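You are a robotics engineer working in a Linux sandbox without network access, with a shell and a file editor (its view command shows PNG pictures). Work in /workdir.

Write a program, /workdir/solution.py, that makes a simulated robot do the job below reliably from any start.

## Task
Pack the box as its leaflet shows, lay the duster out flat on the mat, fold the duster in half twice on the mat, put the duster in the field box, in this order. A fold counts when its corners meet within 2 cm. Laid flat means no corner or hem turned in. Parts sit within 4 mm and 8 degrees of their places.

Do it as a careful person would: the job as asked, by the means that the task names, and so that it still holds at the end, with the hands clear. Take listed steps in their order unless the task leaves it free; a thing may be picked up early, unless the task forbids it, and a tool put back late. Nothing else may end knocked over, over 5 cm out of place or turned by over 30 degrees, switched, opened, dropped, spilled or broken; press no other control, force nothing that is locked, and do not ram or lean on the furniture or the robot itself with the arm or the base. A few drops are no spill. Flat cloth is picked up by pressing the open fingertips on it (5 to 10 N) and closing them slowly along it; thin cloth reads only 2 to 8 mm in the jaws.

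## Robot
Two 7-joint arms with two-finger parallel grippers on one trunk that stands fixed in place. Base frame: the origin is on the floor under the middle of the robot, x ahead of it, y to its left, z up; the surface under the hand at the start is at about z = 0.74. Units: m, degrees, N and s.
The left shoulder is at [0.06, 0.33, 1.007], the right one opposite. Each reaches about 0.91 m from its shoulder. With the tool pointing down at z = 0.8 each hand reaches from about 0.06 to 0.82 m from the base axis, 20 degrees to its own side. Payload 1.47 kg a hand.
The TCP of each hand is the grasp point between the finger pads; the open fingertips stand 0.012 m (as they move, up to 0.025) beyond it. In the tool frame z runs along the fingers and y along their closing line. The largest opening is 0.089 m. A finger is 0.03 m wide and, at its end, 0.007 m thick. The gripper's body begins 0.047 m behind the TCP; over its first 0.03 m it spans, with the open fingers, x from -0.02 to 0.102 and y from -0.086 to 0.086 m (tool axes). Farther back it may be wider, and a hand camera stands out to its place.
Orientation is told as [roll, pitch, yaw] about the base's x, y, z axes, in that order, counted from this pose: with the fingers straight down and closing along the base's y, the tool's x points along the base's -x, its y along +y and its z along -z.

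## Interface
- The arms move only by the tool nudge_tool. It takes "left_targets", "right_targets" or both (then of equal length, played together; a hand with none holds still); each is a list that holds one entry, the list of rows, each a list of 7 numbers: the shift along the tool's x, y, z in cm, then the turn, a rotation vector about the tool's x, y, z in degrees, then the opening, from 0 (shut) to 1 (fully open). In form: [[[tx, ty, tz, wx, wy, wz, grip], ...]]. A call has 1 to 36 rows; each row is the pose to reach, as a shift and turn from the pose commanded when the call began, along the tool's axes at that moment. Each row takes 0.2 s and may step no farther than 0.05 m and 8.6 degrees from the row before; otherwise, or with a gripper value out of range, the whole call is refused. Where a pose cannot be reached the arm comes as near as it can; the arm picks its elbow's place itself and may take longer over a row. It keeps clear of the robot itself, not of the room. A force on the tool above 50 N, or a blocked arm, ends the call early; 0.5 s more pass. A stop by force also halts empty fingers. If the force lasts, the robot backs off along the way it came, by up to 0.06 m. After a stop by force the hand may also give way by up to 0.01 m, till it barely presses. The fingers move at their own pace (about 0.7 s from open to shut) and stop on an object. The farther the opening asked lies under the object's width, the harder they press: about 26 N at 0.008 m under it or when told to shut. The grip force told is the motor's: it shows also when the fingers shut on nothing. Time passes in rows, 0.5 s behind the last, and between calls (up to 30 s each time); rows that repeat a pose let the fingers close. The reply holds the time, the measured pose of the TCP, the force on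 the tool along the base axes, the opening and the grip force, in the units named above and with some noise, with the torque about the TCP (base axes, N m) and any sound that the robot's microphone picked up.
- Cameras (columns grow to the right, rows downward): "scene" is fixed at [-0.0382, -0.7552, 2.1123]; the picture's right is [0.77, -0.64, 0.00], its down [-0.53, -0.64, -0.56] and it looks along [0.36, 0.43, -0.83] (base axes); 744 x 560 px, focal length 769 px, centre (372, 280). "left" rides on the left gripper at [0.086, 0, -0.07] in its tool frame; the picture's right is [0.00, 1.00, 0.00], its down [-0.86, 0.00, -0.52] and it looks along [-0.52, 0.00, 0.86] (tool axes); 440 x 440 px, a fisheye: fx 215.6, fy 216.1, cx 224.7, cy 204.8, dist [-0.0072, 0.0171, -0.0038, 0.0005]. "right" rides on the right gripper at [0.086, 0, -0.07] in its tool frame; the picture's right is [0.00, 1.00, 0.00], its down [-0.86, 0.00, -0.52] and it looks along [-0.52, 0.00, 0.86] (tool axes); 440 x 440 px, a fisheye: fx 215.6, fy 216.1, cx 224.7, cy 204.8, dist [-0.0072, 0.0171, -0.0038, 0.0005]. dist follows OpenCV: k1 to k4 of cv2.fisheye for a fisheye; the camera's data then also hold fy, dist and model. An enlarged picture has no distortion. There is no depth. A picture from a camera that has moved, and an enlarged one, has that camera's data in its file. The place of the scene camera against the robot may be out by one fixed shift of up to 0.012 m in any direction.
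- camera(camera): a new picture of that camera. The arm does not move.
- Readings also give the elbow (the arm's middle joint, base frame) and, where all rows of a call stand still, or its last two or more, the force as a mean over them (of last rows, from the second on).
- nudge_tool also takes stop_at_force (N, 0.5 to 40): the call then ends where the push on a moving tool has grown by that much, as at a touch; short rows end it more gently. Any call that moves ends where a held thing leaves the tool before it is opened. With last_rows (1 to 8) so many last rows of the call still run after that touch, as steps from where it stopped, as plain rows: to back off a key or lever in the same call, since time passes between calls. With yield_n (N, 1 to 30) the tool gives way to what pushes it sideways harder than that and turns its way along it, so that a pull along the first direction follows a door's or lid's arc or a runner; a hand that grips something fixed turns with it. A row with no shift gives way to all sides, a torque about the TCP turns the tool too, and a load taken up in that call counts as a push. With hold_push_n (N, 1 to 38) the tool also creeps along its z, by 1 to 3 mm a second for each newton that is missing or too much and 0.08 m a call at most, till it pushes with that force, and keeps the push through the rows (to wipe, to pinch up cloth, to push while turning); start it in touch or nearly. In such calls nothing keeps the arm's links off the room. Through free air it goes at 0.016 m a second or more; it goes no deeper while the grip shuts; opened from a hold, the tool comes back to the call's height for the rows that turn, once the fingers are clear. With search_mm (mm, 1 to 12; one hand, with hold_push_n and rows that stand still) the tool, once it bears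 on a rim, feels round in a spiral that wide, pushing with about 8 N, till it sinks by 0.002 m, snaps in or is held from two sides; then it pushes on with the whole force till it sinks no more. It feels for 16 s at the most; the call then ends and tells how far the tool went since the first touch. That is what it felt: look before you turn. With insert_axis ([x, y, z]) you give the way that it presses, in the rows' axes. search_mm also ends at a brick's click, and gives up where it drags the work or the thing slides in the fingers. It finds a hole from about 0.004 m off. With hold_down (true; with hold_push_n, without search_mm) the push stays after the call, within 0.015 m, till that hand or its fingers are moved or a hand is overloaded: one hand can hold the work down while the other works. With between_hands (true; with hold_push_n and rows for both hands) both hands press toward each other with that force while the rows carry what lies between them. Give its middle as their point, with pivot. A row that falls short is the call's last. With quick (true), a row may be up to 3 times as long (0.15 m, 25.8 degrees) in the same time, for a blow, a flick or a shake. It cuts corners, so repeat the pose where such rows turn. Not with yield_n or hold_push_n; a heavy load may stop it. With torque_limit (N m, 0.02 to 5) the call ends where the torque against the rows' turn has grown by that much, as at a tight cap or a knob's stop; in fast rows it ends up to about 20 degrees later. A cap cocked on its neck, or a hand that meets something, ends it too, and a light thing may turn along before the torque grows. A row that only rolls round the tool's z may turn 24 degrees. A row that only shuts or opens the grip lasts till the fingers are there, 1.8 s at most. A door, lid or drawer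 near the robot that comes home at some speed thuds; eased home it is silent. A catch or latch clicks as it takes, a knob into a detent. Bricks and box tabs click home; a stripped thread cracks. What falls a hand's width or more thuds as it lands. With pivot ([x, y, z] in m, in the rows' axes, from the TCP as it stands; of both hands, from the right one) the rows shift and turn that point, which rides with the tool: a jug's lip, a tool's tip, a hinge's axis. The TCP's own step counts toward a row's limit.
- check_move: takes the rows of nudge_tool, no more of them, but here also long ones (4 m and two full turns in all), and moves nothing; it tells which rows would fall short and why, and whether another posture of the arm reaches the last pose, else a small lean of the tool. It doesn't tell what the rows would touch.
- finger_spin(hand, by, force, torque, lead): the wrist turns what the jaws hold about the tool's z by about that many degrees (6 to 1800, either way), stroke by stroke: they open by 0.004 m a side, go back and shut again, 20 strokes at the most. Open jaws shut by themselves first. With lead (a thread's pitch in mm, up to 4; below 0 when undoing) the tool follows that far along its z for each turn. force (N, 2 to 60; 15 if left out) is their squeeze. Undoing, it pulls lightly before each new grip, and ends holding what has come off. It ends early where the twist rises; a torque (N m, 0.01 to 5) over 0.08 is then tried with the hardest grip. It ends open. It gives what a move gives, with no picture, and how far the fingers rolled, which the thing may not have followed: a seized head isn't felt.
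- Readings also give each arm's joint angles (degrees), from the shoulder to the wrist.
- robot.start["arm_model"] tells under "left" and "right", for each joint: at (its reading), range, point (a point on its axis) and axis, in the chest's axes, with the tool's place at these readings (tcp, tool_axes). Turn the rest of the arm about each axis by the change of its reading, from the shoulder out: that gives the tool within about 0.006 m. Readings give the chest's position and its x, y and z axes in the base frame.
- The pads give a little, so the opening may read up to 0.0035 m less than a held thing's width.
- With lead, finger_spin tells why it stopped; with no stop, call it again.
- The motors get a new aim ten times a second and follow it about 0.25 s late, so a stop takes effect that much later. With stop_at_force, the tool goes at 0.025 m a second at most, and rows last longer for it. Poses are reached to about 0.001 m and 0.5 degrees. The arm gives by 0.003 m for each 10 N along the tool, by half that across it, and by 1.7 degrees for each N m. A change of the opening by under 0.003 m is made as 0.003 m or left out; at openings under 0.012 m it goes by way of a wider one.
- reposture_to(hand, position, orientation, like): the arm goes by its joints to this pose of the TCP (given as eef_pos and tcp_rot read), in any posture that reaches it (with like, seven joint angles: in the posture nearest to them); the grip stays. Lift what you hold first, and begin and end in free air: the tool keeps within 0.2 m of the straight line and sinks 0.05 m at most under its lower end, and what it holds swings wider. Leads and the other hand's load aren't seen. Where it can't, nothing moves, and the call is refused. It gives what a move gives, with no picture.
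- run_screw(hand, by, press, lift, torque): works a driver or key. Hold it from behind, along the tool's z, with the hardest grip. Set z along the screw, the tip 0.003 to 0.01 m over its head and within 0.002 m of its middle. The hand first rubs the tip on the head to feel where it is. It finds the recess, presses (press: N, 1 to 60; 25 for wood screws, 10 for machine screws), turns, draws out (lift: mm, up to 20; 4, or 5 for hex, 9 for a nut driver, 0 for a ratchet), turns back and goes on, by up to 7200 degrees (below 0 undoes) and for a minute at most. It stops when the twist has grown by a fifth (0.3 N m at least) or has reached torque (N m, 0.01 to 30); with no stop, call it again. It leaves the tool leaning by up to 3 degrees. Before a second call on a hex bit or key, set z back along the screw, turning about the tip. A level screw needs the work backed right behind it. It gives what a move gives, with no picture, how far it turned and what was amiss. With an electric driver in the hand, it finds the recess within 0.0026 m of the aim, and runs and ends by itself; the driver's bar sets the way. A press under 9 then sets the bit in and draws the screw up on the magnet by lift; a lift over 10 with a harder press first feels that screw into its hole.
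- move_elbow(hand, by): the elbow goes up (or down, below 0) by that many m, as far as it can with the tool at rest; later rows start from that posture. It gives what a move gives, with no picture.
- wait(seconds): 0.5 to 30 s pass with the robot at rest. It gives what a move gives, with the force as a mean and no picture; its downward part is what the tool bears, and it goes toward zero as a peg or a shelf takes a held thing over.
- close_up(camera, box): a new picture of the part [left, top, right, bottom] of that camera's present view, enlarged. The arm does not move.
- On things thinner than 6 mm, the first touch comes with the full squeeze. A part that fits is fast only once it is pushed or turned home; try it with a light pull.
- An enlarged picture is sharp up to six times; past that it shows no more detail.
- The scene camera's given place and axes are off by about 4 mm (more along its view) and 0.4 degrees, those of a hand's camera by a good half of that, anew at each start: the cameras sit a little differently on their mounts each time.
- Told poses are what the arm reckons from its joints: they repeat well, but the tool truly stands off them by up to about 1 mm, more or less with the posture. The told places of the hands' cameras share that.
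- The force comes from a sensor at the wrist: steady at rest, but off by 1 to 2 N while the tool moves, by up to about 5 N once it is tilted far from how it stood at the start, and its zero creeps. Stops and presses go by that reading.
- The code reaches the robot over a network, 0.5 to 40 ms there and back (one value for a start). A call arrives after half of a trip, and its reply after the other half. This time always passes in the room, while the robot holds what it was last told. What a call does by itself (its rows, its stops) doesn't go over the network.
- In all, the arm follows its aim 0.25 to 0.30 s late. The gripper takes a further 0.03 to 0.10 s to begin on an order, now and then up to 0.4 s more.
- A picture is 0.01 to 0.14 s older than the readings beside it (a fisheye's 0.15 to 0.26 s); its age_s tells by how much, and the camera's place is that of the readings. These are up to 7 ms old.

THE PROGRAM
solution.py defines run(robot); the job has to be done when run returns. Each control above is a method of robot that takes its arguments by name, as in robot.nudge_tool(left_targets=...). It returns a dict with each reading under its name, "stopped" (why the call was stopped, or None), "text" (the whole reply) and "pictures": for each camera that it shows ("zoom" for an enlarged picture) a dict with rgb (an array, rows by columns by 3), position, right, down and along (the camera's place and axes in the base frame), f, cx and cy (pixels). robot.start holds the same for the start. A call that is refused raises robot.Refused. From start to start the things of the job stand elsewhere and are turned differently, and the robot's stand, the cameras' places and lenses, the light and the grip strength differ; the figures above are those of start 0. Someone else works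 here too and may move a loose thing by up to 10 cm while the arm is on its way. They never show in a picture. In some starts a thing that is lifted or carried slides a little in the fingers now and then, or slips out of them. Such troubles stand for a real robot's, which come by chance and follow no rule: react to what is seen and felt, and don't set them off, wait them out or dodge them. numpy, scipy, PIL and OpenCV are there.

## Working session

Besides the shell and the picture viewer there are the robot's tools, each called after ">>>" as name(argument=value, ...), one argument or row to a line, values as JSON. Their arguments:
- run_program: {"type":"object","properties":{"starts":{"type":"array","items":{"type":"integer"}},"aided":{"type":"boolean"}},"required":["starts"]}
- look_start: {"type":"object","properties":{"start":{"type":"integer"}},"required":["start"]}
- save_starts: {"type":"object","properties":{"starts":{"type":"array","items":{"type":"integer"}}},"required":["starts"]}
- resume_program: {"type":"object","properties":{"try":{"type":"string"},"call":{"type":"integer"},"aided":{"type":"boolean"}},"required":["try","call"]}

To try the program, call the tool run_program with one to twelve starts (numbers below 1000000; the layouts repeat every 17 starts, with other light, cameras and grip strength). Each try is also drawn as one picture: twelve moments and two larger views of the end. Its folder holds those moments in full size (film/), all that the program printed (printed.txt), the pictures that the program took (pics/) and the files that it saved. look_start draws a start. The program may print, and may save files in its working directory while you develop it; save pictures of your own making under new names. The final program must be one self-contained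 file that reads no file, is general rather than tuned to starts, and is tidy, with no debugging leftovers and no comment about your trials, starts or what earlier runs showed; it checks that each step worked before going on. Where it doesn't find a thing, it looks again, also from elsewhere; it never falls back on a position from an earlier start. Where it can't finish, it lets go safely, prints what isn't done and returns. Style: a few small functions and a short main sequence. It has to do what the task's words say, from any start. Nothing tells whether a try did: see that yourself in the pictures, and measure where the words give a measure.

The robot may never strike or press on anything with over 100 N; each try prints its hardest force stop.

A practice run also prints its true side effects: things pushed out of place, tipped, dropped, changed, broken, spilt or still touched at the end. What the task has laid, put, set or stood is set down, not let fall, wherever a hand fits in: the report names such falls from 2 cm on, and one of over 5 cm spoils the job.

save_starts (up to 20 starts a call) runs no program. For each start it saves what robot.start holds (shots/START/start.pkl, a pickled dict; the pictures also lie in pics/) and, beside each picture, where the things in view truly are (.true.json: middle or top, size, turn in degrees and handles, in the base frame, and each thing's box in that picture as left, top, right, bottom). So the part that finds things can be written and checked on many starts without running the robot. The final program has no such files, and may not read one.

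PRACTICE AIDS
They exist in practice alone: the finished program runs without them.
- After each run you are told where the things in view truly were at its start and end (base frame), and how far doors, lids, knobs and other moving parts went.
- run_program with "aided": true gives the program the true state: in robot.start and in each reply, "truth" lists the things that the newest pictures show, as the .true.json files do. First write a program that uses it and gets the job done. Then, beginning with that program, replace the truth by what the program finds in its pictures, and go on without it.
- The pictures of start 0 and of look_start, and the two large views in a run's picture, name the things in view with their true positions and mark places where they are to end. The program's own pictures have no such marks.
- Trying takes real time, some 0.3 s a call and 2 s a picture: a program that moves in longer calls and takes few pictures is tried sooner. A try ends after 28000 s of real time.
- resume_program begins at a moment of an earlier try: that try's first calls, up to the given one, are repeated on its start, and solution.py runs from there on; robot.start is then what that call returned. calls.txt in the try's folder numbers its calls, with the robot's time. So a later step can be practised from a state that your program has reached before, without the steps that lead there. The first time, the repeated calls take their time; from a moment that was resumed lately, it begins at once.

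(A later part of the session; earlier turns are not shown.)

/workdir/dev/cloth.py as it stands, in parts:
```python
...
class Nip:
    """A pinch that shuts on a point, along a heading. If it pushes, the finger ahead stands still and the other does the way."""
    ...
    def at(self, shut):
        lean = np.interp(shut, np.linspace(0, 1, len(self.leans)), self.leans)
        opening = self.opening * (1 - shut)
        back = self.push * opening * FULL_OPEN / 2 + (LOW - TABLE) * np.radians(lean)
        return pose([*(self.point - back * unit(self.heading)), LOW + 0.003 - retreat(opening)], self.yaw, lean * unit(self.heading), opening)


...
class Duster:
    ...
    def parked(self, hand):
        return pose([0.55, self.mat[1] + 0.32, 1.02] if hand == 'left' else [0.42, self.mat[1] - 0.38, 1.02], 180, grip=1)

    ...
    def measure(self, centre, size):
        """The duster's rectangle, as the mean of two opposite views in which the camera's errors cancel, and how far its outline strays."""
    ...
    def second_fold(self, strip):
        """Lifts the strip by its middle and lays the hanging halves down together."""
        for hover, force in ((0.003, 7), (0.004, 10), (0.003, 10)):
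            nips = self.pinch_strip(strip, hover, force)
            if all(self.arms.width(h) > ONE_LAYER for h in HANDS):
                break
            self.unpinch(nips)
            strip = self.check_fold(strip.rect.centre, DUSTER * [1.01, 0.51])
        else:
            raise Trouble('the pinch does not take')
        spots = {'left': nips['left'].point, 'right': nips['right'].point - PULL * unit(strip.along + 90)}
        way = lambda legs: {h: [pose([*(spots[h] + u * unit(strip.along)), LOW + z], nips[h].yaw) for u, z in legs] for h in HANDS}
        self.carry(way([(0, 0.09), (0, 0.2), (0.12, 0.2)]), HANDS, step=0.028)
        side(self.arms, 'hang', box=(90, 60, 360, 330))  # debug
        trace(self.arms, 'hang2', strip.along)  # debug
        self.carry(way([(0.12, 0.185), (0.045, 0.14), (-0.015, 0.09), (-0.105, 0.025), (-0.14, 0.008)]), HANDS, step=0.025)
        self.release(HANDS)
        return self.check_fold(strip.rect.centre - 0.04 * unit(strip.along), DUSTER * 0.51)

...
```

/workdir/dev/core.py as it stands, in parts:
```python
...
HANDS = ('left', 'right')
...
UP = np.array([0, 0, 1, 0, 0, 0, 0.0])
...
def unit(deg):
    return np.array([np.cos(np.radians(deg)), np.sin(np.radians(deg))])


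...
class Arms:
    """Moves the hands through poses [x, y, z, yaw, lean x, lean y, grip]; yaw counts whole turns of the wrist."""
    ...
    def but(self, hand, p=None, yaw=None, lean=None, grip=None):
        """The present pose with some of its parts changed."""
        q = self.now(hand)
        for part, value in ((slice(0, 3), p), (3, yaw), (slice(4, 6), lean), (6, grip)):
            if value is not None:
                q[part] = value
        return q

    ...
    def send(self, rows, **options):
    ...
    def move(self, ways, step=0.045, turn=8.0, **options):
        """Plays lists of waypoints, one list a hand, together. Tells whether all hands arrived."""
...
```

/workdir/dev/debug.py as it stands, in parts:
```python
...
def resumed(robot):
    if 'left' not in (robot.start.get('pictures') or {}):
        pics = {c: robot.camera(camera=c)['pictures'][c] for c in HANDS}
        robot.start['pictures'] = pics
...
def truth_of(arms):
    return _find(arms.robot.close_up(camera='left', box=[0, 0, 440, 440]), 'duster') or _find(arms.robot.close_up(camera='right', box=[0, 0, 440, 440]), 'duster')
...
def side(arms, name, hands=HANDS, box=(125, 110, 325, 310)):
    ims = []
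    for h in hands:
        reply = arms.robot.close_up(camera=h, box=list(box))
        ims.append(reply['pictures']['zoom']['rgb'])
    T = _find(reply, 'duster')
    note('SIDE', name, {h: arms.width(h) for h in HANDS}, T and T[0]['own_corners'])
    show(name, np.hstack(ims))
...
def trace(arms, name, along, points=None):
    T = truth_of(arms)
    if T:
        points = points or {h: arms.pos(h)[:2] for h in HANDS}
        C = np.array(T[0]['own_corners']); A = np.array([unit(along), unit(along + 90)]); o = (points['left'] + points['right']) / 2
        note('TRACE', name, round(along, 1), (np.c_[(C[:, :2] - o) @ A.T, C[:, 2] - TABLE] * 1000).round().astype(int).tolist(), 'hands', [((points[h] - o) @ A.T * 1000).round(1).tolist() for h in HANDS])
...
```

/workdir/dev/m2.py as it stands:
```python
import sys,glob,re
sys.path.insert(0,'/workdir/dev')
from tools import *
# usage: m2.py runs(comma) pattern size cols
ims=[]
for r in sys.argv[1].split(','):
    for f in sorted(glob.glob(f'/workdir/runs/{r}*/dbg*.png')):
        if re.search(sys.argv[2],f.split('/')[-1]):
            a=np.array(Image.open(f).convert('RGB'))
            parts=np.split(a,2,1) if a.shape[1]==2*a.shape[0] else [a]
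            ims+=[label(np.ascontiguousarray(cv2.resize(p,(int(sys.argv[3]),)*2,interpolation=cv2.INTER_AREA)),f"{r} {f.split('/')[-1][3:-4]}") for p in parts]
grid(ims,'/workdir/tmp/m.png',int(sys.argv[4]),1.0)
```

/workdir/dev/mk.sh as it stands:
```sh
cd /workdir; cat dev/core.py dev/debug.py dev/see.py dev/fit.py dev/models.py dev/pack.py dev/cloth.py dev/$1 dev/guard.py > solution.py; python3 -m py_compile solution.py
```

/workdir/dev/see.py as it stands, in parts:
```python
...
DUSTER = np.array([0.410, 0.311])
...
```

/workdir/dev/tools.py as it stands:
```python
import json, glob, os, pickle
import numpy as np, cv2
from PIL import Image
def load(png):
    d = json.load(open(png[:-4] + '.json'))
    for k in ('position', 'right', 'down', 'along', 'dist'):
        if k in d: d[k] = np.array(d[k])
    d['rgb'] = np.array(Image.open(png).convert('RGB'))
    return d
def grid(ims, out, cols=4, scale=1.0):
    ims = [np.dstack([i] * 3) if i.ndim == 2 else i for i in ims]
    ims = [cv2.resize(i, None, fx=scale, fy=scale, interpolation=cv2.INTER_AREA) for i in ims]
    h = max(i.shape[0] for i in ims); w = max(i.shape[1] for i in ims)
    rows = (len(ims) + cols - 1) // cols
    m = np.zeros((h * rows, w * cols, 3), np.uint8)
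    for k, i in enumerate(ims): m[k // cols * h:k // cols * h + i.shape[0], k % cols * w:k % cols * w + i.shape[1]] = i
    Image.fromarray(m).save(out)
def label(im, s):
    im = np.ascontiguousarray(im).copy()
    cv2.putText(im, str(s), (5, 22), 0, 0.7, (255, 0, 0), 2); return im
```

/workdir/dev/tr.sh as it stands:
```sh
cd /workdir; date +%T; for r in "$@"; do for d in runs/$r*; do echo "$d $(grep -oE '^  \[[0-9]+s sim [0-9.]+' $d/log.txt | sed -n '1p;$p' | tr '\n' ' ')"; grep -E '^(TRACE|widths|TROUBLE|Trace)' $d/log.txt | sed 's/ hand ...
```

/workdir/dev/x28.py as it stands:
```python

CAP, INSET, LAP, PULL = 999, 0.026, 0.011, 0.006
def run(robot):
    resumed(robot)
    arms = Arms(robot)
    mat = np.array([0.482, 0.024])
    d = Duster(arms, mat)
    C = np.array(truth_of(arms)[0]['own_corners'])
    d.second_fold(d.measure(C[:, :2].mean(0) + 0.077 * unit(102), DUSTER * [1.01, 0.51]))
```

View /workdir/tmp/m.png

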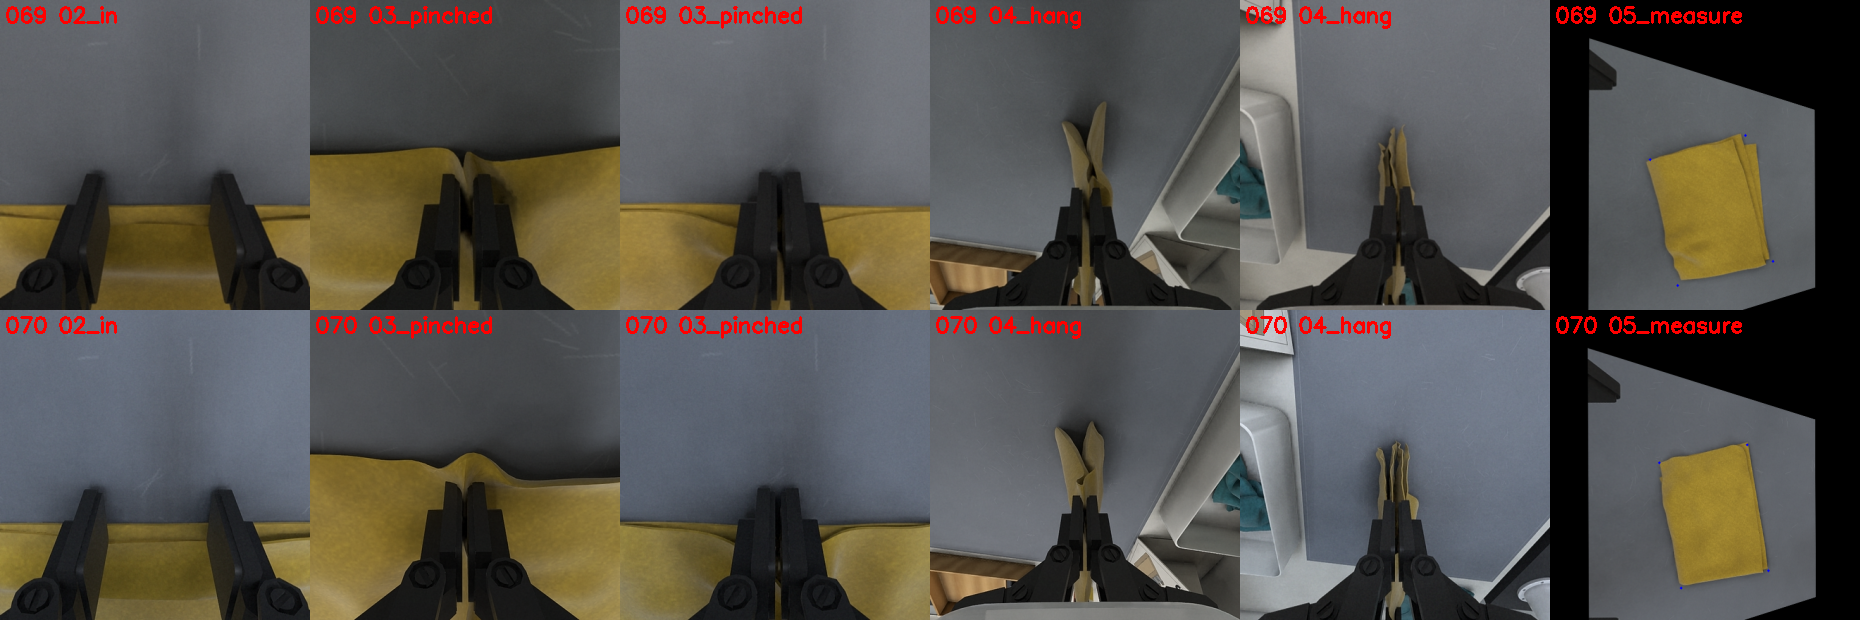

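```bash
cd /workdir; sed -i 's/^CAP, INSET.*/CAP, INSET, LAP, PULL = 999, 0.045, 0.011, 0.006/' dev/x28.py; sh dev/mk.sh x28.py
```

```text
(no output)
```

>>> resume_program(
  try="065_start1",
  call=110,
  aided=true,
)

```text
start 1: the program ran to its end; ended at 237 s after 36 calls; force stops 0; side effects: none; picture: runs/071_start1/film.png
truly, at the start (base frame, m): flight pack middle [0.572, -0.334, 0.795], turned -120.0 degrees; flight pack middle [0.675, -0.358, 0.795], turned 35.0 degrees; glue bottle middle [0.562, -0.432, 0.791], turned 102.0 degrees; propeller tube middle [0.646, -0.458, 0.807], turned 151.0 degrees; cell checker middle [0.619, -0.533, 0.778], turned 120.0 degrees; duster middle [0.592, 0.066, 0.761], its own corners [[0.542, 0.159, 0.741], [0.497, 0.099, 0.747], [0.696, -0.058, 0.741], [0.589, 0.12, 0.749]], 20% lying open; mat top [0.482, 0.024, 0.74], turned -90.0 degrees; field box top [0.343, -0.421, 0.746], turned -90.0 degrees; charging chart middle [0.243, -0.764, 0.873], turned 0.0 degrees; field box middle [0.375, -0.421, 0.763], turned -90.0 degrees
truly, at the end (base frame, m): flight pack middle [0.572, -0.334, 0.795], turned -120.0 degrees; flight pack middle [0.675, -0.358, 0.795], turned 35.0 degrees; glue bottle middle [0.562, -0.432, 0.791], turned 102.0 degrees; propeller tube middle [0.646, -0.458, 0.807], turned 151.0 degrees; cell checker middle [0.619, -0.533, 0.778], turned 120.0 degrees; duster middle [0.412, -0.002, 0.745], its own corners [[0.522, -0.056, 0.741], [0.527, -0.052, 0.741], [0.533, -0.047, 0.743], [0.514, -0.044, 0.757]], 26% lying open; mat top [0.482, 0.024, 0.74], turned -90.0 degrees; field box top [0.343, -0.421, 0.746], turned -90.0 degrees; field box middle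 [0.375, -0.421, 0.763], turned -90.0 degrees; field box leaflet middle [0.831, -0.359, 0.873], turned -97.0 degrees
```

>>> resume_program(
  try="065_start7",
  call=102,
  aided=true,
)

```text
start 7: the program ran to its end; ended at 226 s after 35 calls; force stops 0; side effects: none; picture: runs/072_start7/film.png
truly, at the start (base frame, m): flight pack middle [0.472, -0.585, 0.795], turned -90.0 degrees; flight pack middle [0.597, -0.318, 0.795], turned 163.0 degrees; glue bottle middle [0.671, -0.346, 0.791], turned 14.0 degrees; propeller tube middle [0.554, -0.459, 0.807], turned 107.0 degrees; cell checker middle [0.664, -0.404, 0.778], turned 81.0 degrees; duster middle [0.58, 0.056, 0.76], its own corners [[0.527, 0.15, 0.741], [0.481, 0.082, 0.748], [0.683, -0.082, 0.741], [0.572, 0.126, 0.747]], 20% lying open; mat top [0.482, 0.024, 0.74], turned -90.0 degrees; field box top [0.343, -0.421, 0.746], turned -90.0 degrees; charging chart middle [0.243, -0.764, 0.873], turned 0.0 degrees; field box middle [0.375, -0.421, 0.763], turned -90.0 degrees
truly, at the end (base frame, m): flight pack middle [0.472, -0.585, 0.795], turned -90.0 degrees; flight pack middle [0.597, -0.318, 0.795], turned 163.0 degrees; glue bottle middle [0.671, -0.346, 0.791], turned 14.0 degrees; propeller tube middle [0.554, -0.459, 0.807], turned 107.0 degrees; cell checker middle [0.664, -0.404, 0.778], turned 81.0 degrees; duster middle [0.414, -0.002, 0.745], its own corners [[0.525, -0.059, 0.745], [0.517, -0.053, 0.752], [0.521, -0.058, 0.745], [0.502, -0.055, 0.756]], 26% lying open; mat top [0.482, 0.024, 0.74], turned -90.0 degrees; field box top [0.343, -0.421, 0.746], turned -90.0 degrees; field box middle [0.375, -0.421, 0.763], turned -90.0 degrees
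```

```bash
cd /workdir; sh dev/tr.sh 071 072; python3 dev/m2.py 071,072 '_in\.|pinched|hang|0[3-9]_measure' 310 6
```

```text
19:32:29
runs/071_start1   [5s sim 201.6   [137s sim 237.3 
strip 12.6 [[-211,-51,8],[-208,-49,6],[208,-51,1],[202,-49,13]]
pinch2 12.6 [[-191,-55,8],[-190,-52,5],[190,-51,1],[174,-51,15]]
widths {'left': 0.0044,'right': 0.0041}
hang2 12.6 [[-17,-53,4],[-11,-48,3],[-5,-28,1],[22,-17,19]]
runs/072_start7   [5s sim 186.1   [125s sim 225.5 
strip 12.2 [[212,-46,4],[200,-49,2],[-210,-53,5],[-204,-47,1]]
pinch2 12.2 [[195,-49,4],[182,-51,1],[-191,-54,5],[-187,-48,1]]
widths {'left': 0.002,'right': 0.0041}
hang2 12.2 [[1,-56,1],[6,-46,13],[-15,-51,2],[-3,-50,2]]
071_1 fold 210x158 s5 max 24 [[-3,-6,0],[2,-3,0],[9,1,2],[-8,8,16]]
072_7 fold 206x155 s5 max 26 [[8,-4,4],[1,3,11],[4,-3,4],[-14,4,15]]
```

View /workdir/tmp/m.png

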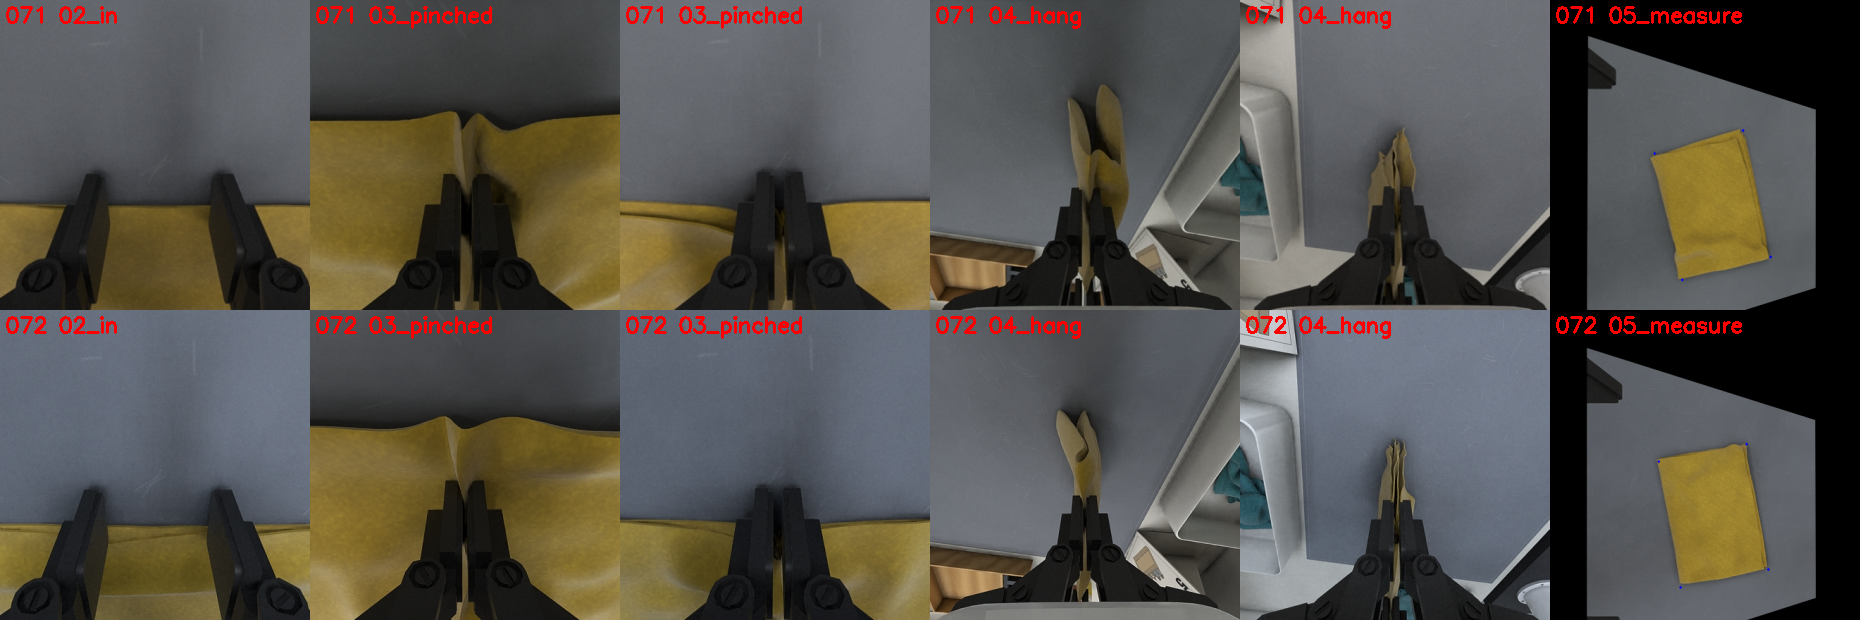

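```bash
cd /workdir; python3 - <<'EOF'
s=open('dev/cloth.py').read()
s=s.replace("way([(0, 0.09), (0, 0.2), (0.12, 0.2)])","way([(0, 0.09), (0, 0.22), (0.14, 0.22)])")
s=s.replace("way([(0.12, 0.185), (0.045, 0.14), (-0.015, 0.09), (-0.105, 0.025), (-0.14, 0.008)])","way([(0.12, 0.205), (0.045, 0.16), (-0.025, 0.1), (-0.105, 0.025), (-0.14, 0.008)])")
open('dev/cloth.py','w').write(s)
EOF
cat > dev/x29.py <<'EOF'

CAP, INSET, LAP, PULL = 999, 0.045, 0.011, 0.006
def run(robot):
    resumed(robot)
    arms = Arms(robot)
    mat = np.array([0.482, 0.024])
    d = Duster(arms, mat)
    C = np.array(truth_of(arms)[0]['own_corners'])
    p = d.second_fold(d.measure(C[:, :2].mean(0) + 0.077 * unit(102), DUSTER * [1.01, 0.51]))
    arms.move({'left': [d.parked('left')]}, quick=True)
    inward = p.along + 135
    for rows, force, depth in ((4, 8, 0.006), (30, 8, 0.006), (10, 25, 0.014)):
        C = np.array(truth_of(arms)[0]['own_corners']); c = C[np.argmax(C[:, 2])]
        q = Nip(c[:2] + depth * unit(inward), inward + 90, 150).at(1)
        arms.move({'right': [q + 0.04 * UP]}, quick=True)
        arms.move({'right': [q + 0.006 * UP]}, step=0.01)
        arms.send({'right': [q + 0.006 * UP] * (rows + 3)}, hold_push_n=force)
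        trace(arms, 'pressed', p.along, {h: p.rect.at(1, -1) for h in HANDS})
        arms.move({'right': [arms.but('right', grip=0) + 0.05 * UP] * 4})
        trace(arms, 'free', p.along, {h: p.rect.at(1, -1) for h in HANDS})
        side(arms, 'free', ['right'])
EOF
sh dev/mk.sh x29.py
```

```text
(no output)
```

>>> resume_program(
  try="065_start1",
  call=110,
  aided=true,
)

```text
start 1: the program ran to its end; ended at 267 s after 61 calls; force stops 0; side effects: none; picture: runs/073_start1/film.png
truly, at the start (base frame, m): flight pack middle [0.572, -0.334, 0.795], turned -120.0 degrees; flight pack middle [0.675, -0.358, 0.795], turned 35.0 degrees; glue bottle middle [0.562, -0.432, 0.791], turned 102.0 degrees; propeller tube middle [0.646, -0.458, 0.807], turned 151.0 degrees; cell checker middle [0.619, -0.533, 0.778], turned 120.0 degrees; duster middle [0.592, 0.066, 0.761], its own corners [[0.542, 0.159, 0.741], [0.497, 0.099, 0.747], [0.696, -0.058, 0.741], [0.589, 0.12, 0.749]], 20% lying open; mat top [0.482, 0.024, 0.74], turned -90.0 degrees; field box top [0.343, -0.421, 0.746], turned -90.0 degrees; charging chart middle [0.243, -0.764, 0.873], turned 0.0 degrees; field box middle [0.375, -0.421, 0.763], turned -90.0 degrees
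truly, at the end (base frame, m): flight pack middle [0.572, -0.334, 0.795], turned -120.0 degrees; flight pack middle [0.675, -0.358, 0.795], turned 35.0 degrees; glue bottle middle [0.562, -0.432, 0.791], turned 102.0 degrees; propeller tube middle [0.646, -0.458, 0.807], turned 151.0 degrees; cell checker middle [0.619, -0.533, 0.778], turned 120.0 degrees; duster middle [0.413, -0.007, 0.745], its own corners [[0.508, -0.077, 0.741], [0.529, -0.054, 0.741], [0.534, -0.057, 0.742], [0.514, -0.067, 0.757]], 26% lying open; mat top [0.482, 0.024, 0.74], turned -90.0 degrees; field box top [0.343, -0.421, 0.746], turned -90.0 degrees; folded teal t-shirt middle [0.378, 0.461, 0.771], turned -89.0 degrees; folded teal t-shirt middle [0.376, 0.453, 0.75], turned -91.0 degrees; field box middle [0.375, -0.421, 0.763], turned -90.0 degrees; laundry tub middle [0.872, 0.104, 0.782], turned -90.0 degrees; teal t-shirt middle [0.881, 0.114, 0.779], its own corners (two of the hem, then the upper outer ends) [[0.8, 0.119, 0.746], [0.876, 0.137, 0.745], [0.897, 0.015, 0.745], [0.82, 0.187, 0.747]], the middle of its top edge [0.973, 0.061, 0.746], 17% lying open; field box leaflet middle [0.831, -0.359, 0.873], turned -97.0 degrees
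```

```bash
cd /workdir; sh dev/tr.sh 073; python3 dev/m2.py 073 '_in\.|pinched|hang|0[3-9]_measure|free' 370 5
```

```text
19:38:53
runs/073_start1   [5s sim 201.6   [290s sim 267.2 
strip 12.6 [[-211,-51,8],[-208,-49,6],[208,-51,1],[202,-49,13]]
pinch2 12.6 [[-191,-54,8],[-190,-52,6],[193,-52,1],[185,-48,14]]
widths {'left': 0.0044,'right': 0.0024}
hang2 12.6 [[-18,-69,40],[13,-53,23],[21,-55,21],[33,-64,49]]
pressed 8.3 [[-25,-3,1],[-1,15,1],[4,13,3],[-16,3,3]]
free 8.3 [[-25,-3,1],[-1,15,1],[3,12,2],[-19,6,17]]
pressed 8.3 [[-24,-4,1],[-1,16,1],[5,12,3],[-16,3,3]]
free 8.3 [[-25,-3,1],[-1,16,1],[4,13,2],[-19,6,18]]
pressed 8.3 [[-22,-3,1],[1,17,1],[7,13,3],[-13,4,3]]
free 8.3 [[-24,-4,1],[0,16,1],[5,12,2],[-17,5,17]]
073_1 fold 216x161 s9 max 33 [[-15,-11,0],[9,9,0],[14,5,1],[-8,-2,15]]
```

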